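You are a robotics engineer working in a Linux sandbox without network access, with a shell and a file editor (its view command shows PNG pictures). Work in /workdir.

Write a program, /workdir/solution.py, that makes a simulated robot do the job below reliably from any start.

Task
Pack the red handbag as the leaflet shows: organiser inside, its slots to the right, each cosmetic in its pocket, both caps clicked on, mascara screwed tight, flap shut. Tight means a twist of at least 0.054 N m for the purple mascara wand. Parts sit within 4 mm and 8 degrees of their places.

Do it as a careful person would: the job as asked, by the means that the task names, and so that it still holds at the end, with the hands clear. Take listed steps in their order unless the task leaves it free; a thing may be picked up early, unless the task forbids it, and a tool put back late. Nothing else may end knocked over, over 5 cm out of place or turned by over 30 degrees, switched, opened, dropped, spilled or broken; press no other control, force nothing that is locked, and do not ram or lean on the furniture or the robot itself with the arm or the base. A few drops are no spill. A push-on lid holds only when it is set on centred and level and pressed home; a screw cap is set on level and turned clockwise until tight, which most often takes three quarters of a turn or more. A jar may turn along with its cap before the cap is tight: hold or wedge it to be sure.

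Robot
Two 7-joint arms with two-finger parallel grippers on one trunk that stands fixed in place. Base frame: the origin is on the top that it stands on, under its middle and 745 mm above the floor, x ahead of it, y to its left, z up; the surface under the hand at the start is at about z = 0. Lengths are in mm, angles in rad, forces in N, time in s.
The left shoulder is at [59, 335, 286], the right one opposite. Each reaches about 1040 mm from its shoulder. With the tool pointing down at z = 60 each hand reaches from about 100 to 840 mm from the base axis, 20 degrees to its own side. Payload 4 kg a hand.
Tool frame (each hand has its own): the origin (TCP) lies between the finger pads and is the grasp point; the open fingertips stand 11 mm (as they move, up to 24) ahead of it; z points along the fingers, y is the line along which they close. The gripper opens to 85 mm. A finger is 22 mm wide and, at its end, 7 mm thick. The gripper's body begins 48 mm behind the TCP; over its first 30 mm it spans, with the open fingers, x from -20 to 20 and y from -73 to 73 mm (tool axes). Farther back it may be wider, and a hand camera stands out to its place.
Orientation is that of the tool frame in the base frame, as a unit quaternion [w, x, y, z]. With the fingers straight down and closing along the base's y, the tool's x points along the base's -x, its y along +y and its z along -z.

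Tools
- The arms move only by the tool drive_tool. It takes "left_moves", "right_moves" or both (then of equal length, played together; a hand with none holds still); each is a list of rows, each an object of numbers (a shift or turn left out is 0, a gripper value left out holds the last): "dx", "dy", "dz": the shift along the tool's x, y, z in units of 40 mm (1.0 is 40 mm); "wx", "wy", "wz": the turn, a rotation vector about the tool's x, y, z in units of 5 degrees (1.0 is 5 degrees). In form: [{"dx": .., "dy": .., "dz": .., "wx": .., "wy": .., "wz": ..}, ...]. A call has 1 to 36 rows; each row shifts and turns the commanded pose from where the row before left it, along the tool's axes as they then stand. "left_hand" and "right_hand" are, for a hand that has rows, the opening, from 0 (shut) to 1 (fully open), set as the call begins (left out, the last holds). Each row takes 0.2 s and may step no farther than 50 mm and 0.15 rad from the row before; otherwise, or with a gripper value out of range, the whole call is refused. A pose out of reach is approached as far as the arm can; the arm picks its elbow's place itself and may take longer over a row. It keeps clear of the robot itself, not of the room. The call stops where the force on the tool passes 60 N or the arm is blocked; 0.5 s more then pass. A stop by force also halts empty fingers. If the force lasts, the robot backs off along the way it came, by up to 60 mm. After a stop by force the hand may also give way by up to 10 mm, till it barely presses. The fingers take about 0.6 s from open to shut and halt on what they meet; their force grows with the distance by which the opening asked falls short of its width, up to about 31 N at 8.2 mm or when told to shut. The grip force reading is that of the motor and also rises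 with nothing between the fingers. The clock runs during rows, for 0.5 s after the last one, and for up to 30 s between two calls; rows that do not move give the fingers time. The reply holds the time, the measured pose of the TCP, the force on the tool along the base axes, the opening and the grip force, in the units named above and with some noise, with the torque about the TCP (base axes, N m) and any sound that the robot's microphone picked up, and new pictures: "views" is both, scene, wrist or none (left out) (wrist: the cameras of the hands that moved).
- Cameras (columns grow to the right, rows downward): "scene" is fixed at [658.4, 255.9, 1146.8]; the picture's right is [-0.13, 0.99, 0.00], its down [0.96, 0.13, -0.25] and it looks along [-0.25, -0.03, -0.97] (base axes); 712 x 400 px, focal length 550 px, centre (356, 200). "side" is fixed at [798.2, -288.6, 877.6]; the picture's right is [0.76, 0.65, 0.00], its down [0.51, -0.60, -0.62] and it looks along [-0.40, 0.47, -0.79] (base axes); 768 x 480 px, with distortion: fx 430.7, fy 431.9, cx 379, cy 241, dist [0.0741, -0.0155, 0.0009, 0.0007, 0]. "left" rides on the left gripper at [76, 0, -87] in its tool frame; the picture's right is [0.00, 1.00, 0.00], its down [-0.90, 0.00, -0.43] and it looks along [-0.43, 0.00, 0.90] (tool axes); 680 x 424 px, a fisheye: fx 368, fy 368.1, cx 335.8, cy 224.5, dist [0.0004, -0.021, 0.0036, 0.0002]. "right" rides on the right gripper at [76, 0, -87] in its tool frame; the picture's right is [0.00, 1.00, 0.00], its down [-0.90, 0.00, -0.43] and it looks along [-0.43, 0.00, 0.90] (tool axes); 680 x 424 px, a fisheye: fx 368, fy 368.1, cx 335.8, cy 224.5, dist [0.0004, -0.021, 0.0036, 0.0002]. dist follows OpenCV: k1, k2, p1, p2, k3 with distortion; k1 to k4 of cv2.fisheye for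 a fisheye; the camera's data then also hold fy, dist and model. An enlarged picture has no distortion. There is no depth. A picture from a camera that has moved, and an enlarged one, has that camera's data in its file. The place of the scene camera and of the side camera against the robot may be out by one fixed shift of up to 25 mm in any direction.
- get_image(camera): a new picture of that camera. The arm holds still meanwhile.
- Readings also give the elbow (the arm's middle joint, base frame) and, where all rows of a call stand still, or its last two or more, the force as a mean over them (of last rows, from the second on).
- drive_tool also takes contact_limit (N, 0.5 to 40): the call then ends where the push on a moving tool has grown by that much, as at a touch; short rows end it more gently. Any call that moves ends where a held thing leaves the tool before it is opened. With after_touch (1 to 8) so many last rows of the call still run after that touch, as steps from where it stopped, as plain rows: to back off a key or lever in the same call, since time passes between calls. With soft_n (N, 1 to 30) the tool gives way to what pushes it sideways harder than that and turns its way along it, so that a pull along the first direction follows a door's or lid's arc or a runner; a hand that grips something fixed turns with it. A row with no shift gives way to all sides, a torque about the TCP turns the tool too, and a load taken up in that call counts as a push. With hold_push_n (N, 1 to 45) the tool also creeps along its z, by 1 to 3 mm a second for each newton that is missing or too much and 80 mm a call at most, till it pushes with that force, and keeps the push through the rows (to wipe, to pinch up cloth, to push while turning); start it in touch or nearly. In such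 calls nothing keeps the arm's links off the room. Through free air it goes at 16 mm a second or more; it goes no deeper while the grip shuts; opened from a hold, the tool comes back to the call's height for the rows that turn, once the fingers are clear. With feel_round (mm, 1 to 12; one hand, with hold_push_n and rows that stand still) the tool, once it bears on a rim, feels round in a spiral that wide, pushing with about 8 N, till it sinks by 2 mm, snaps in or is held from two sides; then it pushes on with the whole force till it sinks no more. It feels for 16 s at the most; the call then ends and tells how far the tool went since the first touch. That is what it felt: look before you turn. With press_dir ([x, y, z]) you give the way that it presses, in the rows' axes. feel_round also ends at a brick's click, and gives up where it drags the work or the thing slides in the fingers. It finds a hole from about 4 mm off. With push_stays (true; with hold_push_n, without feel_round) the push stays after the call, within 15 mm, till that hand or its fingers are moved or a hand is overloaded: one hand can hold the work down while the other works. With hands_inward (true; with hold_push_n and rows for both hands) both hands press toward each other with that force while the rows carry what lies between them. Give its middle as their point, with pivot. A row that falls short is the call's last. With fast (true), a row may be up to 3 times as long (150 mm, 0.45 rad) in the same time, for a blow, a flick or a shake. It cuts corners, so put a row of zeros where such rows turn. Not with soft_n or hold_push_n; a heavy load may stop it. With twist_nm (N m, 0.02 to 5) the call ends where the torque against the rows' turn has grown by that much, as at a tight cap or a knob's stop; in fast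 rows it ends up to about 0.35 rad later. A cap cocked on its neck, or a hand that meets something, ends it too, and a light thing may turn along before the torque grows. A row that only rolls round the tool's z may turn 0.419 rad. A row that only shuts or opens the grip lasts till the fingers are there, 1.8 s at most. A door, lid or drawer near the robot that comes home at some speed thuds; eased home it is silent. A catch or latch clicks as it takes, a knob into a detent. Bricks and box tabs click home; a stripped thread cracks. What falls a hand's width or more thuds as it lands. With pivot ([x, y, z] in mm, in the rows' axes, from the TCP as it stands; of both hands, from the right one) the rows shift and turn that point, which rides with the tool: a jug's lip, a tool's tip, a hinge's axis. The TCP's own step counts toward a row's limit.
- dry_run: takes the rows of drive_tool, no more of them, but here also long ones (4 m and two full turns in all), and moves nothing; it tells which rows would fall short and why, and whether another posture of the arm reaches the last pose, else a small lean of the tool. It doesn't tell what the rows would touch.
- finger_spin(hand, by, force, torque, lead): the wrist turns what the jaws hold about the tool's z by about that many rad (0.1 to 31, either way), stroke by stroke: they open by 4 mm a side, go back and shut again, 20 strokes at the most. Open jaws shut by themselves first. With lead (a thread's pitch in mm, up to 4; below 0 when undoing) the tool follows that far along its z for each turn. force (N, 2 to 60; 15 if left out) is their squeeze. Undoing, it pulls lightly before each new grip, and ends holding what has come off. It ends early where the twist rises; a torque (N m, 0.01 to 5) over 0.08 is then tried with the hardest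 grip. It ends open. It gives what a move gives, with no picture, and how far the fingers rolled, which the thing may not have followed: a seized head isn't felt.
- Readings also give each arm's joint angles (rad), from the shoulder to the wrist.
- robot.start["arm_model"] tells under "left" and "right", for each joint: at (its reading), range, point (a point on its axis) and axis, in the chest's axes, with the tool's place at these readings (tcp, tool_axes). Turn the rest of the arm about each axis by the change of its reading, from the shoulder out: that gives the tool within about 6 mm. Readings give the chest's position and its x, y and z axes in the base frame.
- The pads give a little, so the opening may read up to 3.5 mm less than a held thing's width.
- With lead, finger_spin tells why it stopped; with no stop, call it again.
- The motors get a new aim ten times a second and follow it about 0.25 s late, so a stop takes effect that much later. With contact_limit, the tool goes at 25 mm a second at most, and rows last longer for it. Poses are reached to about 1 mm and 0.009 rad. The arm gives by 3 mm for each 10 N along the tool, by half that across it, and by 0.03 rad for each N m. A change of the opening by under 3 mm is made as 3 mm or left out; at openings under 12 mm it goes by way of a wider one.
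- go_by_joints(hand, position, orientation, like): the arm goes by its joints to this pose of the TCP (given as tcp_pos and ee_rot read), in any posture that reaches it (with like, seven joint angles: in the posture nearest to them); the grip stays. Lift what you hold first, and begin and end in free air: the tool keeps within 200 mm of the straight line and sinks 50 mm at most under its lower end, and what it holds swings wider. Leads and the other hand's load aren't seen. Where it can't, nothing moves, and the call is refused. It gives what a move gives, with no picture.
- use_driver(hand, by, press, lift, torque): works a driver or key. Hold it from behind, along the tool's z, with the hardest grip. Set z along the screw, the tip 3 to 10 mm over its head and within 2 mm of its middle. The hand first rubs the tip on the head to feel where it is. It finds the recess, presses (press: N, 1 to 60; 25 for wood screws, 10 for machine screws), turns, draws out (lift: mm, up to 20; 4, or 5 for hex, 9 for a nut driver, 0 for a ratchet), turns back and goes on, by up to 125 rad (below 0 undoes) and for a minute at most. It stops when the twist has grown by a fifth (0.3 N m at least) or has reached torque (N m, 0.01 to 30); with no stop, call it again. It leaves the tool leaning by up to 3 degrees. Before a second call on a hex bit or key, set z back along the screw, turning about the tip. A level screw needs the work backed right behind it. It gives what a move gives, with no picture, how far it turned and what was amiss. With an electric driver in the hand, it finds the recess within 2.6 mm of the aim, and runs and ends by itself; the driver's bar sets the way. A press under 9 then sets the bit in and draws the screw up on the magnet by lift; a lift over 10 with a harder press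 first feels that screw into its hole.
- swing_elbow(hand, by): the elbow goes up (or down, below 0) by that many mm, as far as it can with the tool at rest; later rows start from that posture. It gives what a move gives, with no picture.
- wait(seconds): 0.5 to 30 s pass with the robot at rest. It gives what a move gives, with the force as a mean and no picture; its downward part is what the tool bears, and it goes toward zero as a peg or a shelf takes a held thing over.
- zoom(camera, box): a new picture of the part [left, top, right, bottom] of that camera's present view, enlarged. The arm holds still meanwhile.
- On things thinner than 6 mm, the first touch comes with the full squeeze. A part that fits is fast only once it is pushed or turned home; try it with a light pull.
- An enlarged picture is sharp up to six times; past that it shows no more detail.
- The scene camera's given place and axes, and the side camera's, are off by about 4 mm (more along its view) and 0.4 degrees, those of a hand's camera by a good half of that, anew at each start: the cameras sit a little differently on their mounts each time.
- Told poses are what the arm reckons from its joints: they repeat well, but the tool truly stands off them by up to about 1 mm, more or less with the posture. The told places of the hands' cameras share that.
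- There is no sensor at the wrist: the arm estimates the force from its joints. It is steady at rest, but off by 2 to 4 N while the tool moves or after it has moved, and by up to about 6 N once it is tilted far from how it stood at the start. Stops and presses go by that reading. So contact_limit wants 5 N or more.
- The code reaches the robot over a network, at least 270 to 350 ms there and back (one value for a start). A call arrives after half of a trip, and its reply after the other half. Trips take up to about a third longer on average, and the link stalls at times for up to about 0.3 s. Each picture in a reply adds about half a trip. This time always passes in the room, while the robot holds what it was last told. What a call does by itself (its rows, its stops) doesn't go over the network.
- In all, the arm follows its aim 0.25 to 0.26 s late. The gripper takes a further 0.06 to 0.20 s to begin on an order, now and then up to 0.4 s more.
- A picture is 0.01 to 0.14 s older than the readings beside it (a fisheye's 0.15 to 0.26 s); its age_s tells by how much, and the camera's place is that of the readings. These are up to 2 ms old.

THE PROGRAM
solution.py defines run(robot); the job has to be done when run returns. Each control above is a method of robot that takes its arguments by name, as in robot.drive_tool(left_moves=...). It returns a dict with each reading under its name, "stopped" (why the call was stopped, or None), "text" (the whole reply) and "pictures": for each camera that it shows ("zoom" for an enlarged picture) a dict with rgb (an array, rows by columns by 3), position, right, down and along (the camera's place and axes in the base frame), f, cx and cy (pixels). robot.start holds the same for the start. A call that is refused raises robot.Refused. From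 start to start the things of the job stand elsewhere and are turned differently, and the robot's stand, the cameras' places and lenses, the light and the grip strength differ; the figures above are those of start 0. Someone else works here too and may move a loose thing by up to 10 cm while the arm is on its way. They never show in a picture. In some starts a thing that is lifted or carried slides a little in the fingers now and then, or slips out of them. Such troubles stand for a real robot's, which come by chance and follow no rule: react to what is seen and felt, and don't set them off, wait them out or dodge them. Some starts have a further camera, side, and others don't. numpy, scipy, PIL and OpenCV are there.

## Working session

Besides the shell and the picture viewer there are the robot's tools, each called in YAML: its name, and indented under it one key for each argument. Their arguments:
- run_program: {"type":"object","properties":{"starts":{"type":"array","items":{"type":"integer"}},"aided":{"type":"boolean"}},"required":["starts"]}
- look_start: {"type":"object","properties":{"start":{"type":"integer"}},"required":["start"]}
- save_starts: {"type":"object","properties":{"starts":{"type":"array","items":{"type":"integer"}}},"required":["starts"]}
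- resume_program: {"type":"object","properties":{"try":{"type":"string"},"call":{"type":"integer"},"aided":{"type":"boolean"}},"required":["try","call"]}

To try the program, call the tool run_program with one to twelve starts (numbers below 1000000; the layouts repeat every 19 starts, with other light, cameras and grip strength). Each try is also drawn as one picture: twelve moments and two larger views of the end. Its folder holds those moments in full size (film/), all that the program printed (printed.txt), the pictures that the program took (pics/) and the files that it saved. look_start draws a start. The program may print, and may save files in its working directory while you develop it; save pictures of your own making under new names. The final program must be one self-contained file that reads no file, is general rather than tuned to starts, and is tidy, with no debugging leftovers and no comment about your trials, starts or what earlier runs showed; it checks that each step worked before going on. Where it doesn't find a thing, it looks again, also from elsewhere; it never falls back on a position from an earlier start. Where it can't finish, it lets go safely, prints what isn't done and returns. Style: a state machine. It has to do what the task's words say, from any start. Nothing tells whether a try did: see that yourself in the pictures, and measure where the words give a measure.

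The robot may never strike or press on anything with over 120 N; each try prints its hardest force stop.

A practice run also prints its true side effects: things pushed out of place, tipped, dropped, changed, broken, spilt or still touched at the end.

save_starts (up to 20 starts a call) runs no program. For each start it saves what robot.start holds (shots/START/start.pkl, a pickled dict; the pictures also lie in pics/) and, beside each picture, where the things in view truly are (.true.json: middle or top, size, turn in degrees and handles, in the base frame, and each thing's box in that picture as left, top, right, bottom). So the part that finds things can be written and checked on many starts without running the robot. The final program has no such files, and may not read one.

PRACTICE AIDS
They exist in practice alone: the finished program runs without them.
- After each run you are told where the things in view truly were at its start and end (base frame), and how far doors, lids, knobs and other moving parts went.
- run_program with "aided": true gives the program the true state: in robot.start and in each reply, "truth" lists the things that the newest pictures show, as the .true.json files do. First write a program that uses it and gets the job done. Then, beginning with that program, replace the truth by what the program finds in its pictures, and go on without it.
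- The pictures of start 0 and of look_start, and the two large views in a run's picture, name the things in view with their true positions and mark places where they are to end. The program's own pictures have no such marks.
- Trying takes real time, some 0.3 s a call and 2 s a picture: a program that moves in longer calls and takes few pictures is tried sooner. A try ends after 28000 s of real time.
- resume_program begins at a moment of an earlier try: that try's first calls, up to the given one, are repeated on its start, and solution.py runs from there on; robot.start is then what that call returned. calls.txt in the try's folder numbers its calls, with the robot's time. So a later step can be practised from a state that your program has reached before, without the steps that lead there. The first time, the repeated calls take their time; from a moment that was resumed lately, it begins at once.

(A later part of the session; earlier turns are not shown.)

```bash
cd /workdir && cat src/e_hands.py
```

```text
# ---------------------------------------------------------------- hands

PARKS = {"left": Place.hand([420, 560, 400], 0.5), "right": Place.hand([300, -420, 380], -0.3)}
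CRUISE, WIDE, TOUCH = 150.0, 85.0, 6.0


class Hand(Arm):
    """An arm with its camera and its load, which keeps clear of what is known to be on the table."""

    def __init__(self, robot, side, world):
        super().__init__(robot, side)
        picture = robot.start["pictures"][side]
        self.world, self.camera = world, Camera(picture)
        self.lens = self.pose.inverse() @ Place(picture["position"], np.transpose([picture[k] for k in CAMERA_AXES]))
        self.thing, self.hold, self.width, self.parked = None, None, 0.0, False

    def call(self, name, **arguments):
        super().call(name, **arguments)
        if self.thing:
            self.world.places[self.thing] = self.pose @ self.hold
            if self.opening < self.width - 3.0:
                thing, self.thing = self.thing, None
                raise Trouble(f"the {thing.name} slipped out of the fingers")

    def view(self, picture):
        return View(picture, self.camera, [(hand_shape(round(self.opening), False), self.pose)])

    def look(self):
        view = self.view(self.ask("get_image", camera=self.side)["pictures"][self.side])
        self.world.balance(view)
        return view

    def zoom(self, *groups, margin=14):
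        """An enlarged picture of these groups of points."""
        lens = self.pose @ self.lens
        whole = View({**self.camera.picture, "position": lens.origin, **dict(zip(CAMERA_AXES, lens.axes.T))}, self.camera)
        pixels = whole.project(np.concatenate(groups))
        low, high = np.maximum(pixels.min(0) - margin, 0), np.minimum(pixels.max(0) + margin, [whole.width, whole.height])
        if (high - low).min() < 2 * margin:
            return self.look()
        return self.view(self.ask("zoom", camera=self.side, box=[*low.tolist(), *high.tolist()])["pictures"]["zoom"])

    def bulk(self, opening):
        """Points on the hand and its load, in the tool's frame."""
        points = hand_shape(round(opening)).skin
        return np.concatenate([points, self.hold.out(self.thing.skin)]) if self.thing else points

    def room(self, points, *poses):
        return self.world.room(points, poses, [self.thing])

    def cleared(self, pose, opening):
        """The pose, raised until the hand is well clear of everything."""
        while self.room(self.bulk(opening), pose) < 12.0 and pose.origin[2] < 450:
            pose = pose.shifted(15.0 * UP)
        return pose

    def vantage(self, eye, point, psi):
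        """A pose, turned to about psi, that has the camera at eye and the point in the clear part of its picture."""
        for turn in sorted(np.radians(np.arange(-180, 180, 15)), key=abs):
            for lean in (0.3, 0.0, 0.55):
                pose = Place.hand(eye, psi + turn, lean).nudged(np.r_[-self.lens.origin, 0, 0, 0])
                x, y, z = (pose @ self.lens).within(point)
                if abs(x) < 0.7 * z and -0.42 * z < y < 0.15 * z and self.may_reach(pose):
                    if self.room(self.bulk(WIDE), pose, pose.shifted(40 * UP)) > 20.0 and self.reaches(pose):
                        return pose
        return None

    def move(self, *goals, **options):
        if not self.go(*goals, **options):
            raise Trouble(f"the {self.side} hand was held up on its way")

    def travel(self, goal, opening=None):
        """Go up, across at the least height that is clear, and down to the goal."""
        points, start = self.bulk(max(self.opening, opening or 0.0)), self.pose
        for floor in np.arange(CRUISE, 400.0, 25.0):
            first, second = (end.shifted(max(0.0, floor - end.out(points)[:, 2].min()) * UP) for end in (start, goal))
            if self.room(points, first, *self.between(first, second, 30.0)) > 12.0:
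                break
        if self.off(first) > 3.0:
            self.go(first)
        self.parked = False
        if not self.go(second, opening=opening):
            if self.reading["stopped"]:
                raise Trouble(f"the {self.side} hand was stopped on its way")
            high = second.raised_to(max(second.origin[2], 340.0))
            self.go(self.pose.raised_to(high.origin[2]))
            self.jump(high if self.reaches(high) else second)
            self.move(second)
        if self.off(goal) > 3.0:
            self.move(goal)

    def withdraw(self):
        """Let go of what isn't carried, and get out and up from wherever the hand is."""
        if self.lift > TOUCH:
            self.ease()
        if not self.thing and self.read("gripper_force") > 5.0 and self.opening > 2.0:
            self.grip(self.opening + 6.0)
        lowest = self.pose.out(self.bulk(self.opening))[:, 2].min()
        if lowest < CRUISE:
            out = self.pose if self.thing else self.pose.backed(40.0)
            self.go(out, out.raised_to(max(out.origin[2], self.pose.origin[2] + CRUISE - lowest)), step=25.0)

    def park(self):
        if not self.parked:
            if self.pose.origin[2] < 370:
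                self.go(self.pose.raised_to(380.0))
            self.jump(PARKS[self.side])
            self.parked = True

    def feel(self, goal, step=4.0):
        """Move to the goal, but stop at a touch; tell how far short of it the hand ended."""
        self.go(goal, step=step, contact_limit=TOUCH)
        return float(np.linalg.norm(self.pose.origin - goal.origin))

    def take(self, thing, width):
        """Shut the jaws on the thing."""
        if not width - 4.5 < self.grip(0.0) < width + 2.5:
            self.grip(width + 10.0)
            raise Trouble(f"the {thing.name} is not between the fingers")
        self.thing, self.width = thing, self.opening
        self.hold = self.pose.inverse() @ self.world.places[thing]

    def release(self, spare):
        self.thing = None
        self.grip(self.width + spare)

    def check_hold(self, view):
        """Find where the load now sits between the pads, in case it has slid or tilted."""
        thing, pads = self.thing, self.pose.backed(7.0 - tip_reach(self.width))
        firm, loose = [1.0, 1.0, 1.0, 0.01, 0.015, 0.01], [3.0, 1.5, 3.0, 0.015, 0.08, 0.02]
        best = (0.3, self.hold)
        patches = self.world.patches([view], thing, self.pose @ self.hold)
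        for slide, tilt in ((0, 0), (2, 0), (6, 0), (12, 0), (3, -0.14), (3, 0.14), (3, -0.3), (3, 0.3)):
            guess = pads.nudged([0, 0, slide, 0, tilt, 0]) @ pads.inverse() @ self.pose @ self.hold
            place, share = self.world.fit([view], thing, guess, pads, loose if slide else firm)
            score = (share + self.world.agreement(patches, place, 0.0)) / 2 - 0.03 * (slide > 0)
            best = max(best, (score, self.pose.inverse() @ place), key=lambda entry: entry[0])
        self.hold = best[1]
        self.world.places[thing] = self.pose @ self.hold

    def roll(self, angle, **options):
        rows = int(np.ceil(abs(angle) / 0.33))
        return self.drive([[0, 0, 0, 0, 0, angle / rows]] * rows + [np.zeros(6)], **options)

    def rewind(self):
        """Roll anticlockwise to near the wrist's stop; gives the stroke that is then free."""
        self.roll(self.sign * self.read("joint angles")[6] - 2.3)
        return 4.6

    def bear(self, force):
        """Push along the fingers with this force."""
        self.drive([np.zeros(6)] * 6, hold_push_n=force)

    def ease(self):
        """Take the push off."""
        self.drive([[0, 0, -0.32 * max(self.lift, 0.0) - 1.0, 0, 0, 0], np.zeros(6), np.zeros(6)])


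# ---------------------------------------------------------------- grasps

class Grasp:
    """A way to hold a thing: the hand's pose, the width between the pads and how awkward it is."""

    def __init__(self, pose, width, cost, direct=False):
        self.pose, self.width, self.cost, self.direct = pose, width, cost, direct
        self.hand = self.opening = self.way_out = self.landing = None


def standing_grasps(thing, place, psi):
    """From above or at a lean; psi is the turn that the hand will have when it packs the thing."""
    round_ = isinstance(thing, Turned)
    for number, (point, turn, width) in enumerate(thing.holds):
        tips = place.out(thing.middle) + about_z(place.yaw) @ (np.array(point, float) - thing.middle)
        for extra in np.radians(np.arange(-180, 180, 15)) if round_ else (0.0, np.pi):
            for lean in np.radians([0, -9, 9, -18, 18, -30, 30, -45, 45]):
                pose = Place.hand(tips, (psi if round_ else place.yaw + turn) + extra, lean).backed(tip_reach(width))
                direct = upright(place) and number == 0 and lean == 0 and (round_ or extra == 0)
                yield Grasp(pose, width, 0.1 * abs(extra) + (0.0 if direct else 2.0 + 0.3 * number + abs(lean)), direct)


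def lying_grasps(thing, place):
    """Across its body, leaning toward its head so that it can be stood up; or, for a plain tube, by its ends."""
    body = max(thing.solids, key=lambda solid: solid.half.prod())
    round_, axis = isinstance(thing, Turned), bearing(place.axis)
    floor = place.out(thing.middle)[2] - thing.half[0] if round_ else place.out(thing.corners)[:, 2].min()
    width = 2 * body.half[0 if round_ or abs(place.axes[2, 0]) < 0.5 else 1]
    tips = place.out(max(11.0, body.place.origin[2] - 5.0) * UP)
    for side, sign in ((0.0, -1.0), (np.pi, 1.0)):
        for lean in np.radians([45, 36, 54, 28, 15, 0]):
            for tilt in np.radians([0, -10, 10, -20, 20] if round_ else [0]):
                pose = Place(tips, rotvec(tilt * place.axis) @ Place.hand(tips, axis + side, sign * lean).axes)
                pose = pose.backed(tip_reach(width))
                low = min(pose.out(hand_shape(round(w), False).skin)[:, 2].min() for w in (width, width + 8))
                deeper = min(4.0, (low - floor - 2.0) / -pose.axis[2])
                if deeper > -1.5:
                    yield Grasp(pose.backed(-deeper), width, 2.0 + abs(lean - np.pi / 4) + 2 * abs(tilt),
                                thing is WAND and lean > 0.7 and tilt == 0)
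    if round_ and len(thing.sections) == 1:
        for side in (-QUARTER, QUARTER):
            for aside in (0.0, -3.5, 3.5, -7.0, 7.0):
                tips = at_height(place.out(thing.middle), floor + 3.0) + aside * heading(axis + side)
                yield Grasp(Place.hand(tips, axis + side).backed(tip_reach(thing.length)), thing.length, 2.5 + 0.05 * abs(aside))


class Planner:
    """Chooses how a thing is taken up and, where it can't be packed from that grasp, where it is set down first."""

    HOVER = 70.0

    def __init__(self, world, hands):
        self.world, self.hands = world, hands

    def plan(self, thing, place, limit=np.inf):
        """The least awkward grasp that works, or None."""
        psi = self.world.places[BAG].yaw + thing.holds[0][1]
        grasps = lying_grasps(thing, place) if lying(place) else standing_grasps(thing, place, psi)
        options = [(grasp, hand) for grasp in grasps for hand in self.hands]
        costs = [grasp.cost + (hand is not self.hands[0]) * (1.0 + 2.0 * grasp.direct) for grasp, hand in options]
        best = None
        for number in np.argsort(costs):
            if costs[number] >= limit:
                break
            grasp, hand = options[number]
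            grasp = Grasp(grasp.pose, grasp.width, costs[number], grasp.direct and hand is self.hands[0])
            if self.work_out(grasp, hand, thing, place, limit):
                best, limit = grasp, grasp.cost
        return best

    def work_out(self, grasp, hand, thing, place, limit):
        """Fill in the grasp's details and tell whether it can be done at less than this cost."""
        pose, hover = grasp.pose, grasp.pose.backed(self.HOVER)
        if not hand.may_reach(pose):
            return False
        way_in = [pose.backed(back) for back in (8.0, 35.0)] + [hover.shifted(up * UP) for up in (0, 45, 90, 140)]
        rooms = {}
        for spare in (14.0, 8.0):
            opening = min(WIDE, grasp.width + spare)
            skin = hand_shape(round(opening)).skin
            if self.world.room(skin, [pose], [thing]) > 1.0:
                rooms[opening] = min(self.world.room(skin, way_in, [thing], 8.0), spare / 2 + 1.0)
        if not rooms:
            return False
        grasp.hand, grasp.opening = hand, max(rooms, key=rooms.get)
        grasp.cost += 0.03 * (8.0 - rooms[grasp.opening]) ** 2 + 0.5 * max(0.0, abs(hand.twist(pose)) - 2.0)
        if rooms[grasp.opening] < 1.5 or grasp.cost >= limit:
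            return False
        hold = pose.inverse() @ place
        grasp.way_out = self.way_out(thing, grasp, hold)
        if grasp.way_out is None or not hand.reaches(pose, hover, grasp.way_out[-1]):
            return False
        grasp.cost += 0.5 * (len(grasp.way_out) > 1)
        if not grasp.direct:
            grasp.landing = self.landing(hand, thing, hold, grasp.width, [np.eye(3)])
            if grasp.landing is None and not upright(place) and grasp.cost + 2.5 < limit:
                grasp.cost += 2.5
                turns = [0.0] if lying(place) else [-QUARTER, QUARTER]
                tilts = [rotvec(turn * pose.axes[:, 1]) @ place.axes for turn in turns]
                grasp.landing = self.landing(hand, thing, hold, grasp.width, tilts)
        return (grasp.direct or grasp.landing is not None) and grasp.cost < limit

    def way_out(self, thing, grasp, hold):
        """Poses that lead straight up with the load, or first sideways from under what overhangs it."""
        hand, load = hand_shape(round(grasp.width)).skin, hold.out(thing.skin)
        rise = CRUISE - grasp.pose.out(np.concatenate([hand, load]))[:, 2].min()
        slides = [length * heading(a * np.pi / 4) for length in (50.0, 110.0) for a in range(8)]
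        for slide in [None] + slides:
            low = [] if slide is None else [grasp.pose.shifted(5.0 * UP + share * slide) for share in (0.0, 0.3, 0.65, 1.0)]
            high = [([grasp.pose] + low)[-1].shifted(up * UP) for up in np.linspace(15.0, rise, 7)]
            if (self.world.room(hand, low + high, [thing], 2.0) > 1.5 and self.world.room(load, low[1:], [thing], 2.0) > 0.5
                    and self.world.room(load, high, [thing, BOARD, STAND], 2.0) > 1.5):
                return low[:1] + low[-1:] + high[-1:]
        return None

    def spots(self, thing):
        """A few points on the board with much room round them."""
        board = self.world.places[BOARD]
        holes, found = board.out(list(RESTS.values())), []
        points = board.out(np.mgrid[-120:121:20, -340:341:20, BOARD_TOP:BOARD_TOP + 1].reshape(3, -1).T)
        rooms = [min(self.world.clearance(p + np.outer([10, 60, 120, 190], UP), [thing, BOARD], 90.0),
                     self.world.inside_board(p) + 20.0, np.linalg.norm((holes - p)[:, :2], axis=1).min() + 10.0)
                 - 0.02 * apart(p, self.world.places[thing].origin) for p in points]
        for number in np.argsort(rooms)[::-1]:
            if len(found) < 4 and rooms[number] > 30.0 and all(apart(points[number], p) > 70.0 for p in found):
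                found.append(points[number])
        return found

    def landing(self, hand, thing, hold, width, tilts):
        """A place on the board, with one of these tilts, where the hand can leave the thing nearer to being packed."""
        skin, yaw = hand_shape(round(min(WIDE, width + 14.0))).skin, self.world.places[BAG].yaw
        if (hold.axis[2] > 0.0 or thing is WAND) and any(tilt[2, 2] > 0.9 for tilt in tilts):
            return None
        for spot in self.spots(thing):
            places = [self.world.resting(thing, about_z(yaw + turn) @ tilt, spot, BOARD_TOP)
                      for tilt in tilts for turn in np.radians(np.arange(0, 360, 20))]
            for place in sorted(places, key=lambda p: abs(hand.twist(p @ hold.inverse()))):
                pose = place @ hold.inverse()
                around = [pose.shifted(up * UP) for up in (12, 50, 100, 150)] + [pose.backed(back) for back in (30, 60)]
                if (hand.may_reach(pose) and self.world.room(skin, [pose], [thing]) > 1.0
                        and self.world.room(skin, around, [thing], 10.0) > 9.0
                        and self.world.room(thing.skin, [place.shifted(up * UP) for up in (15, 60, 110)], [thing], 12.0) > 10.0
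                        and hand.reaches(pose, around[3], around[-1]) and self.plan(thing, place, 1.0 if upright(place) else 4.0)):
                    return place
        return None
```

```bash
cd /workdir && sed -n 1,270p src/f_job.py
```

```text
# ---------------------------------------------------------------- the job

ORDER = (ORGANISER, PERFUME, MASCARA, LIPSTICK, PERFUME_CAP, LIPSTICK_CAP, WAND, COMPACT, CARTON, SERUM)
# Points in the board's frame from over which the board and the table round it can be seen.
SWEEP = [(20, 60, 0), (70, -290, 0), (-170, -250, 0), (-190, -110, 0), (210, -60, 0), (-60, -470, 0), (210, 260, 0),
         (-90, 330, 0), (-240, 130, 0)]
FOUND, TRIES = 0.55, 8
# Under this push the tube's foot holds against more than the twist that seats the wand.
SCREW_PUSH = 32.0


class State(Enum):
    (SURVEY, CALIBRATE, CHOOSE, FIND, GRASP, SET_DOWN, INSERT, PRESS, SCREW, CHECK, CENTRE, SHUT, LATCH, RECOVER, LEAVE,
     END) = range(16)


class Job:
    """The state machine: each state has a method of its name, which gives the next state or raises Trouble."""

    def __init__(self, robot):
        self.robot = robot
        self.world = World([Arm(robot, side).shoulder for side in PARKS])
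        self.places = self.world.places
        self.hands = [Hand(robot, side, self.world) for side in PARKS]
        self.planner = Planner(self.world, self.hands)
        self.hand, self.thing, self.plan = self.hands[0], ORGANISER, None
        self.views, self.sure, self.packed = [], set(), []
        self.calibrated = self.clicked = self.closed = False
        self.failed, self.troubles = None, 0

    def run(self):
        state = State.SURVEY
        while state is not State.END:
            try:
                state = getattr(self, state.name.lower())()
            except Trouble as trouble:
                print(f"{state.name.lower()}: {trouble}")
                if state is not State.RECOVER:
                    self.failed = state
                self.troubles += 1
                state = State.RECOVER if self.troubles < TRIES else State.LEAVE
        undone = [thing.name for thing in ORDER if thing not in self.packed] + ["flap"] * (not self.closed)
        print(f"Not done: {', '.join(undone)}." if undone else "The handbag is packed and shut.")

    # ------------------------------------------------------------ places

    def seat(self, thing):
        """Where the thing belongs."""
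        if thing is ORGANISER:
            return self.places[BAG].shifted(BAG_FLOOR * UP)
        if thing in POCKETS:
            return self.places[ORGANISER] @ Place([0.0, POCKETS[thing], POCKET_FLOOR])
        body, height = SEATS[thing]
        return self.seat(body).shifted(height * UP)

    @staticmethod
    def entry(thing):
        """How far over its seat the thing first meets what it goes into or onto."""
        if thing in SEATS:
            return SEATS[thing][0].length - SEATS[thing][1]
        return RIM - BAG_FLOOR if thing is ORGANISER else DECK - POCKET_FLOOR

    def place_organiser(self, place):
        self.places[ORGANISER] = place
        self.places.update({thing: self.seat(thing) for thing in self.packed if thing is not ORGANISER})

    def outline(self, thing):
        return self.places[thing].out(thing.corners)

    # ------------------------------------------------------------ looking

    def use(self, hand):
        if hand is not self.hand:
            self.hand.park()
            self.hand = hand
        return hand

    def regard(self, point, eyes, psi=None, hands=None):
        """Bring a hand's camera to one of the eyes to see the point; gives that hand, or None."""
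        for hand in hands or sorted(self.hands, key=lambda hand: hand is not self.hand):
            for eye in eyes:
                pose = hand.vantage(eye, point, hand.radial(point) + hand.twist(hand.pose) if psi is None else psi)
                if pose:
                    self.use(hand).travel(pose, None if hand.thing else WIDE)
                    return hand
        return None

    def overlook(self, point, psi=None, hands=None, height=440.0):
        """A picture from high over the point, in a list that is empty where no hand gets there."""
        eyes = [at_height(point, z) + aside for z in (height, height + 60.0)
                for aside in [0.0] + [70.0 * heading(k * QUARTER) for k in range(4)]]
        hand = self.regard(at_height(point, 30.0), eyes, psi, hands)
        return [hand.look()] if hand else []

    def sight_bag(self, guesses):
        """Find the bag from over each of these places in turn."""
        self.places.pop(BAG, None)
        for guess in guesses:
            if not self.calibrated:
                self.hands.sort(key=lambda hand: apart(hand.shoulder, guess.origin))
            views = self.overlook(guess.out([15, 40, 0]), guess.yaw, self.hands[:1], 480.0)
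            place, score = self.world.search(views, BAG)
            if score > FOUND:
                self.places[BAG] = place
                return views
        raise Trouble("the handbag is not to be seen")

    def hunt(self, missing, views, points, likely=()):
        """Search the views for the missing things, and look from over these points until all are found."""
        newest = len(views)
        for point in [None] + points:
            if point is not None:
                more = self.overlook(point)
                views, newest = views + more, len(more)
            results = {}
            while missing and newest:
                results.update({thing: self.world.search(views, thing, likely, newest) for thing in missing if thing not in results})
                best = max(results, key=lambda thing: results[thing][1])
                if results[best][1] < FOUND:
                    break
                self.places[best] = results[best][0]
                missing.remove(best)
                results = {thing: result for thing, result in results.items() if thing.colour != best.colour}
            if not missing:
                break

    def inspect(self, thing, likely):
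        """Make sure of a loose thing's place and posture from two sides."""
        place = self.places[thing]
        middle, views = place.out(thing.middle), []
        axis = bearing(place.axis) if lying(place) else self.hand.radial(middle) + QUARTER
        for side in (axis, axis + np.pi):
            eyes = [middle + distance * (np.sin(slope) * heading(side + aside) + np.cos(slope) * UP)
                    for slope in (0.6, 0.35) for aside in (0.0, -0.45, 0.45, -0.9, 0.9) for distance in (290.0, 400.0)]
            eyes = [eye for eye in eyes if self.world.visible(eye, place.out(thing.corners), [thing]).mean() > 0.7]
            hand = self.regard(middle, eyes)
            if hand:
                views.append(hand.zoom(middle + (thing.radius + 35.0) * np.r_[np.eye(3), -np.eye(3)]))
        place, score = self.world.search(views, thing, likely)
        if views and score < FOUND:
            del self.places[thing]
            raise Trouble(f"the {thing.name} is not where it seemed to be")
        if views:
            self.places[thing] = self.world.oriented(views, thing, self.world.refit(views, thing, place)[0])

    def confirm(self, view, thing, least_share=0.2):
        """Refine the thing's place from a close picture."""
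        place, share = self.world.refit([view], thing, self.places[thing], (6.0, 3.0, 1.5, 0.7))
        if share < least_share or self.world.borne_out([view], thing, place) < 0.45:
            raise Trouble(f"the {thing.name} is no longer where it was")
        if thing is ORGANISER:
            self.place_organiser(place)
        self.places[thing] = place

    # ------------------------------------------------------------ states that look

    def survey(self):
        """Find the bag, the board and every thing, first where the board has a place for it."""
        guesses = []
        for hand in self.hands:
            hand.park()
        for name in {"scene", "side"} & set(self.robot.start["pictures"]):
            picture = self.hand.ask("get_image", camera=name)["pictures"][name]
            guesses.append(self.world.search([View(picture, Camera(picture))], BAG))
        guesses = [place for place, score in sorted(guesses, key=lambda guess: -guess[1]) if score > 0.3]
        self.views = self.sight_bag(guesses + [Place([380.0, y, 0.0]) for y in (300.0, 0.0, -300.0)])
        board = self.places[BOARD] = self.places[BAG] @ Place([-10.0, 0.0, 0.0])
        self.views += self.overlook(board.out(SWEEP[1]), board.yaw)
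        board = self.places[BOARD] = self.world.refit(self.views, BOARD, board, (8.0, 4.0, 2.0, 1.0))[0]
        self.places.update({thing: board @ Place(rest) for thing, rest in RESTS.items()})
        self.sure = {thing for thing in ORDER[1:] if self.world.borne_out(self.views, thing, self.places[thing]) > 0.45}
        missing = [thing for thing in ORDER if thing not in self.sure]
        for thing in missing:
            self.places.pop(thing, None)
        self.hunt(missing, self.views, list(board.out(SWEEP[2:])))
        return State.CALIBRATE if ORGANISER in self.places else State.FIND

    def calibrate(self):
        """Learn how the working hand's camera sits on its mount, from three sides of the organiser."""
        hand, place, views = self.use(self.hands[0]), self.places[ORGANISER], []
        for twist in (1.3, 0.0, -1.3):
            psi = hand.radial(place.origin) + twist
            hand.travel(hand.cleared(Place.hand(place.origin + 208.0 * UP - 40.0 * heading(psi), psi), WIDE), WIDE)
            views.append(hand.zoom(place.out(ORGANISER.corners), margin=25))
            if self.world.borne_out(views[-1:], ORGANISER, place, 15.0) < 0.6:
                raise Trouble("the organiser is no longer where it was")
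        place = self.world.search(views[1:2], ORGANISER, [place])[0]
        place, share = self.world.refit(views, ORGANISER, place, (6.0, 4.0, 2.0, 1.0, 0.6), [3.0] * 3 + [0.006] * 3)
        if share < 0.6:
            hand.camera.mount[:] = 0.0
            raise Trouble("the pictures of the organiser do not agree")
        self.places[ORGANISER], self.calibrated = place, True
        views = [view for view in self.views if view.camera is hand.camera]
        for thing in (BAG, BOARD):
            self.places[thing] = self.world.refit(views, thing, self.places[thing], (5.0, 2.5, 1.2))[0]
        self.places.update({thing: self.places[BOARD] @ Place(RESTS[thing]) for thing in self.sure | {STAND}})
        self.sure.add(ORGANISER)
        return State.CHOOSE

    def choose(self):
        self.failed, self.troubles = None, 0
        self.thing = next((thing for thing in ORDER if thing not in self.packed), None)
        if self.thing is None:
            return State.SHUT
        return State.GRASP if self.thing in self.sure else State.FIND

    def find(self):
        """Find the thing anew: near where it was, then all over the table."""
        thing, board = self.thing, self.places[BOARD]
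        likely = [board @ Place(RESTS[thing])] if thing in RESTS else []
        likely += [self.seat(thing)] * (self.failed is not None)
        if self.failed is not None or thing not in self.places:
            last = self.places.pop(thing, self.hand.pose).origin
            points = sorted(board.out(SWEEP), key=lambda point: apart(point, last))
            self.hunt([thing], [], [last] + points, likely)
        if thing not in self.places:
            raise Trouble(f"the {thing.name} is not to be seen")
        if not self.calibrated:
            return State.CALIBRATE
        seat, place = self.seat(thing), self.places[thing]
        if upright(place) and np.linalg.norm(place.origin - seat.origin) < (12.0 if thing is ORGANISER else 5.0):
            return self.after_insertion()
        self.inspect(thing, likely)
        self.sure.add(thing)
        return State.GRASP

    def check(self):
        """See that the thing sits in its place, or feel for its top where the picture leaves a doubt."""
        thing, hand = self.thing, self.use(self.hands[0])
        seat = self.seat(thing)
        self.places[thing] = seat
        if thing is not ORGANISER:
            hand.travel(hand.cleared(Place.hand(at_height(seat.origin, 215.0), seat.yaw + thing.holds[0][1]), WIDE), WIDE)
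            view = hand.zoom(self.outline(ORGANISER), self.outline(thing))
            self.confirm(view, ORGANISER)
            self.places[thing] = seat = self.seat(thing)
            if self.world.borne_out([view], thing, seat, 1.5) < 0.45:
                hand.grip(0.0)
                self.touch_top(thing, 2.0)
                hand.withdraw()
            self.packed.append(thing)
        return State.CENTRE if thing in (ORGANISER, WAND, SERUM) else State.CHOOSE

    # ------------------------------------------------------------ states that handle

    def grasp(self):
        thing = self.thing
        place = self.places[thing]
        if isinstance(thing, Slab) and upright(place) and np.cos(place.yaw - self.places[BAG].yaw) < 0:
            place = self.places[thing] = Place.level(place.origin, place.yaw + np.pi)
        plan = self.plan = self.planner.plan(thing, place)
        if plan is None:
            raise Trouble(f"no hand can get at the {thing.name}")
        hand = self.use(plan.hand)
        hand.travel(plan.pose.backed(Planner.HOVER), plan.opening)
        view = hand.zoom(self.outline(thing), margin=25)
        self.confirm(view, thing)
        correction = self.places[thing] @ place.inverse()
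        pose = correction @ plan.pose
        hand.move(pose.backed(30.0), step=20.0)
        if hand.feel(pose) > 2.5:
            raise Trouble(f"the fingers met something on their way to the {thing.name}")
        hand.take(thing, plan.width)
        hand.move(*[correction @ pose for pose in plan.way_out], step=20.0)
        return State.INSERT if plan.direct else State.SET_DOWN

    def set_down(self):
        """Leave the thing on a free part of the board, from where it can be taken up better."""
        thing, hand, landing = self.thing, self.hand, self.plan.landing
        hand.travel(landing.shifted(35.0 * UP) @ hand.hold.inverse())
```

```bash
cd /workdir && sed -n 270,520p src/f_job.py
```

```text
        hand.travel(landing.shifted(35.0 * UP) @ hand.hold.inverse())
        hand.check_hold(hand.zoom(self.outline(thing), margin=40))
        hand.move(landing.shifted(12.0 * UP) @ hand.hold.inverse(), step=15.0)
        hand.feel(landing.shifted(-4.0 * UP) @ hand.hold.inverse(), 2.0)
        hand.release(12.0)
        self.places[thing] = landing
        hand.move(hand.pose.backed(60.0), step=20.0)
        return State.GRASP

    def over(self, target, height):
        """The hand's pose that has its load this high over the target."""
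        hand, goal = self.hand, target.shifted(height * UP)
        if isinstance(hand.thing, Turned):
            turn = target.yaw + hand.thing.holds[0][1] - (goal @ hand.hold.inverse()).psi
            goal = Place(goal.origin, about_z(turn) @ goal.axes)
        return goal @ hand.hold.inverse()

    def line_up(self):
        """Bring the load down to just over its place, with an eye on both; gives that place."""
        thing, hand, entry = self.thing, self.hand, self.entry(self.thing)
        if thing is ORGANISER:
            hand.travel(hand.cleared(self.over(self.seat(thing) @ Place([-60.0, 0.0, 0.0]), 147.0), hand.opening))
            view = hand.zoom(self.outline(thing), self.places[BAG].out(BAG.rim[0]))
            hand.check_hold(view)
            self.confirm(view, BAG)
            hand.move(hand.pose.shifted(self.places[BAG].axes @ [60.0, 0.0, 0.0]))
            return self.seat(thing)
        hand.travel(self.over(self.seat(thing), CRUISE - self.seat(thing).origin[2]))
        view = hand.zoom(self.outline(thing), self.outline(ORGANISER))
        hand.check_hold(view)
        self.confirm(view, ORGANISER)
        hand.move(self.over(self.seat(thing), entry + 20.0), step=20.0)
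        target = self.seat(thing)
        view = hand.zoom(self.outline(thing), target.out(np.array([[-35, -45, 25], [35, 45, 25], [35, -45, 25], [-35, 45, 25]])))
        hand.check_hold(view)
        place, share = self.world.refit([view], ORGANISER, self.places[ORGANISER], (2.0, 1.0, 0.6))
        if share > 0.4:
            self.place_organiser(place)
        return self.seat(thing)

    def insert(self):
        """Lower the organiser into the bag, a part into its pocket, or a cap or the wand onto its body."""
        thing, hand, entry = self.thing, self.hand, self.entry(self.thing)
        target = self.line_up()
        for gap in (10.0, 3.0):
            hand.move(self.over(target, entry + gap), step=10.0)
        goal = self.over(target, -3.0)
        lowest = (100.0 if thing is COMPACT else 94.0) + tip_reach(hand.width)
        hand.feel(goal.raised_to(max(goal.origin[2], lowest)), 3.0)
        deep_enough = target.origin[2] + (entry - 5.0 if thing in POCKETS else 10.0)
        if self.places[thing].origin[2] > deep_enough and thing is not ORGANISER:
            hand.drive([np.zeros(6)] * 3, hold_push_n=8.0, feel_round=3.0)
            hand.ease()
        if self.places[thing].origin[2] > deep_enough:
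            raise Trouble(f"the {thing.name} does not go in")
        hand.release(20.0 if thing is ORGANISER else 4.5)
        self.places[thing] = target
        hand.move(hand.pose.raised_to(CRUISE + 25.0), step=20.0)
        return self.after_insertion()

    def after_insertion(self):
        return State.SCREW if self.thing is WAND else State.PRESS if self.thing in SEATS else State.CHECK

    def tips_at(self, thing, height, opening=0.0):
        """The hand as it is turned, upright, with its fingertips this high over the top of the seated thing."""
        return Place.hand(self.seat(thing).out((thing.length + height + tip_reach(opening)) * UP), self.hand.pose.psi)

    def proud(self, thing):
        """How far the shut fingertips are over where the top of the seated thing should be."""
        return self.hand.pose.origin[2] - self.tips_at(thing, 0.0).origin[2]

    def touch_top(self, thing, most=7.0):
        """Set the shut fingertips on the thing's top, which may stand proud by this much."""
        self.hand.move(self.tips_at(thing, 9.0), step=15.0, opening=0.0)
        self.hand.feel(self.tips_at(thing, -3.0), 2.0)
        if not -1.9 < self.proud(thing) < most:
            raise Trouble(f"the top of the {thing.name} is not felt where it should be")

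    def press(self):
        """Press a cap home with the fingertips until it clicks."""
        thing, hand = self.thing, self.use(self.hands[0])
        seat = self.seat(thing)
        hand.travel(Place.hand(at_height(seat.origin, CRUISE + 25.0), seat.yaw + thing.holds[0][1]))
        hand.grip(0.0)
        self.touch_top(thing)
        for force in (18.0, 30.0):
            if not hand.heard("snap", "click"):
                hand.bear(force)
        home = hand.heard("snap", "click") or self.proud(thing) < 0.5
        hand.withdraw()
        if not home:
            raise Trouble(f"the {thing.name} has not clicked on")
        return State.CHECK

    def screw(self):
        """Run the wand down between the pads, then tighten it under a push that keeps the tube from turning."""
        hand = self.use(self.hands[0])
        seat = self.seat(WAND)
        hand.travel(Place.hand(at_height(seat.origin, CRUISE + 25.0), seat.yaw + WAND.holds[0][1]), 24.0)
        for _ in range(5):
            stroke = hand.rewind()
            for height in (-7.0, -9.0):
                hand.move(self.tips_at(WAND, height, 16.0), step=15.0)
            if abs(hand.grip(0.0) - WAND.holds[0][2]) > 3.5:
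                raise Trouble("the wand is not between the fingers")
            hand.bear(8.0)
            hand.roll(stroke, hold_push_n=8.0)
            hand.ease()
            hand.grip(24.0)
            hand.move(self.tips_at(WAND, -6.0, 16.0), step=10.0)
        hand.move(self.tips_at(WAND, 14.0), step=15.0)
        hand.grip(0.0)
        for _ in range(5):
            stroke = hand.rewind()
            self.touch_top(WAND)
            hand.bear(SCREW_PUSH)
            before = self.proud(WAND)
            hand.roll(stroke, hold_push_n=SCREW_PUSH)
            tight = before - self.proud(WAND) < 0.6 and self.proud(WAND) < 1.0
            hand.ease()
            hand.move(self.tips_at(WAND, 14.0), step=15.0)
            if tight:
                return State.CHECK
        raise Trouble("the wand does not come tight")

    def centre(self):
        """Measure the organiser against the bag, and shift it by its tab until it sits in the middle."""
        hand = self.use(self.hands[0])
        for _ in range(4):
            bag = self.places[BAG]
            hand.travel(hand.cleared(Place.hand(bag.out([-35.0, 0.0, 250.0]), bag.yaw, 0.25), WIDE), WIDE)
            view = hand.zoom(bag.out(BAG.rim[0]), self.outline(ORGANISER))
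            self.confirm(view, BAG)
            self.confirm(view, ORGANISER, 0.35)
            place, seat = self.places[ORGANISER], self.seat(ORGANISER)
            if np.linalg.norm((place.out(ORGANISER.corners) - seat.out(ORGANISER.corners)), axis=1).max() < 2.0:
                self.packed += [ORGANISER] * (ORGANISER not in self.packed)
                return State.CHOOSE
            tab = Place.hand([0.0, 0.0, ORGANISER.length - 8.0 + tip_reach(10.0)], 0.0)
            hand.travel((place @ tab).backed(25.0), 17.0)
            if hand.feel(place @ tab, 3.0) > 2.0 or abs(hand.grip(0.0) - 9.0) > 3.5:
                raise Trouble("the organiser's tab is not between the fingers")
            hand.move(seat @ place.inverse() @ hand.pose, step=1.0)
            hand.grip(15.0)
            self.place_organiser(seat)
        raise Trouble("the organiser does not stay in the middle of the bag")

    @staticmethod
    def flap_path(aside):
        """The hand's poses, in the bag's frame, that lever the flap up by its lip and tip it over its hinge."""
        path = []
        for angle in np.radians(np.arange(176, 73, -2)):
            along, down = FLAP_LONG + 11.0 * abs(np.cos(angle)), np.interp(np.degrees(angle), [55, 90, 172], [62, 44, 26])
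            path.append(Place.hand(HINGE + rotvec([0, -angle, 0]) @ [along, aside, -down], 0.0).backed(tip_reach(50.0)))
        return [path[0].backed(90.0), path[0].backed(55.0)] + path

    def shut(self):
        ways = [(hand, self.flap_path(aside)) for hand in self.hands for aside in (0.0, -70.0, 70.0)]
        ways = [(hand, path) for hand, path in ways if hand.reaches(*[self.places[BAG] @ pose for pose in path[::9] + path[2:3]])
                and self.world.room(hand_shape(50).skin, [self.places[BAG] @ pose for pose in path[:3]], [BAG]) > 12.0]
        if not ways:
            raise Trouble("no hand can get behind the flap")
        hand, path = ways[self.troubles // 2 % len(ways)]
        self.use(hand).travel(self.places[BAG] @ path[0], 50.0)
        self.confirm(hand.look(), BAG)
        path = [self.places[BAG] @ pose for pose in path]
        hand.move(path[1])
        if hand.feel(path[2], 5.0) > 3.0:
            raise Trouble("the fingers met something behind the flap")
        hand.follow(path[3:], rest=8)
        self.clicked = hand.heard("click")
        hand.move(hand.pose.raised_to(330.0))
        return State.LATCH

    def latch(self):
        """See that the flap is down; unless its catch was heard to take, press it and feel that it is home."""
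        views = self.overlook(self.places[BAG].origin, self.places[BAG].yaw)
        bag = self.places.pop(BAG)
        down = self.world.borne_out(views, SHUT_BAG, bag, 10.0) > max(0.6, self.world.borne_out(views, BAG, bag, 10.0))
        self.places[BAG] = bag
        if not down:
            raise Trouble("the flap is not down")
        if not self.clicked:
            top = bag @ Place.hand([25.0, 0.0, HINGE[2] + 2.5 + tip_reach(0.0)], 0.0)
            self.hand.travel(top.backed(45.0), 0.0)
            self.hand.feel(top.backed(-3.0), 3.0)
            self.hand.bear(15.0)
            home = self.hand.heard("click") or abs(self.hand.pose.origin[2] - top.origin[2]) < 2.0
            self.hand.withdraw()
            if not home:
                raise Trouble("the flap has not caught")
        self.closed = True
        return State.LEAVE

    # ------------------------------------------------------------ ways out

    def recover(self):
        """Get clear, look at the bag again, and go back to the state that fits what is now held and known."""
        hand = self.hand
        hand.withdraw()
        if self.failed is State.SURVEY:
            return State.SURVEY
        if self.failed is State.SHUT:
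            return State.LATCH
        if self.failed in (State.INSERT, State.PRESS, State.SCREW, State.CHECK, State.CENTRE, State.LATCH):
            bag = self.places[BAG]
            try:
                views = self.sight_bag([bag, self.places[BOARD]])
            finally:
                self.places.setdefault(BAG, bag)
            if ORGANISER in self.packed:
                guess = self.places[BAG] @ bag.inverse() @ self.places[ORGANISER]
                self.place_organiser(guess)
                self.place_organiser(self.world.refit(views, ORGANISER, guess, (8.0, 4.0, 2.0, 1.0))[0])
        if hand.thing:
            return State.INSERT if self.plan.direct else State.SET_DOWN
        if self.failed is State.LATCH:
            return State.SHUT
        return State.CENTRE if self.failed is State.CENTRE and self.thing in self.packed else State.FIND

    def leave(self):
        """Put down what is still held, and take both hands away."""
        hand = self.hand
        try:
            hand.withdraw()
            if hand.thing:
                spot = self.planner.spots(hand.thing)[0]
                landing = self.world.resting(hand.thing, self.places[hand.thing].axes, spot, BOARD_TOP)
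                hand.travel(landing.shifted(20.0 * UP) @ hand.hold.inverse())
                hand.feel(landing.shifted(-4.0 * UP) @ hand.hold.inverse(), 2.0)
                hand.release(12.0)
                hand.withdraw()
            hand.park()
        except Trouble as trouble:
            print(f"leave: {trouble}")
        return State.END


def run(robot):
    Job(robot).run()
```

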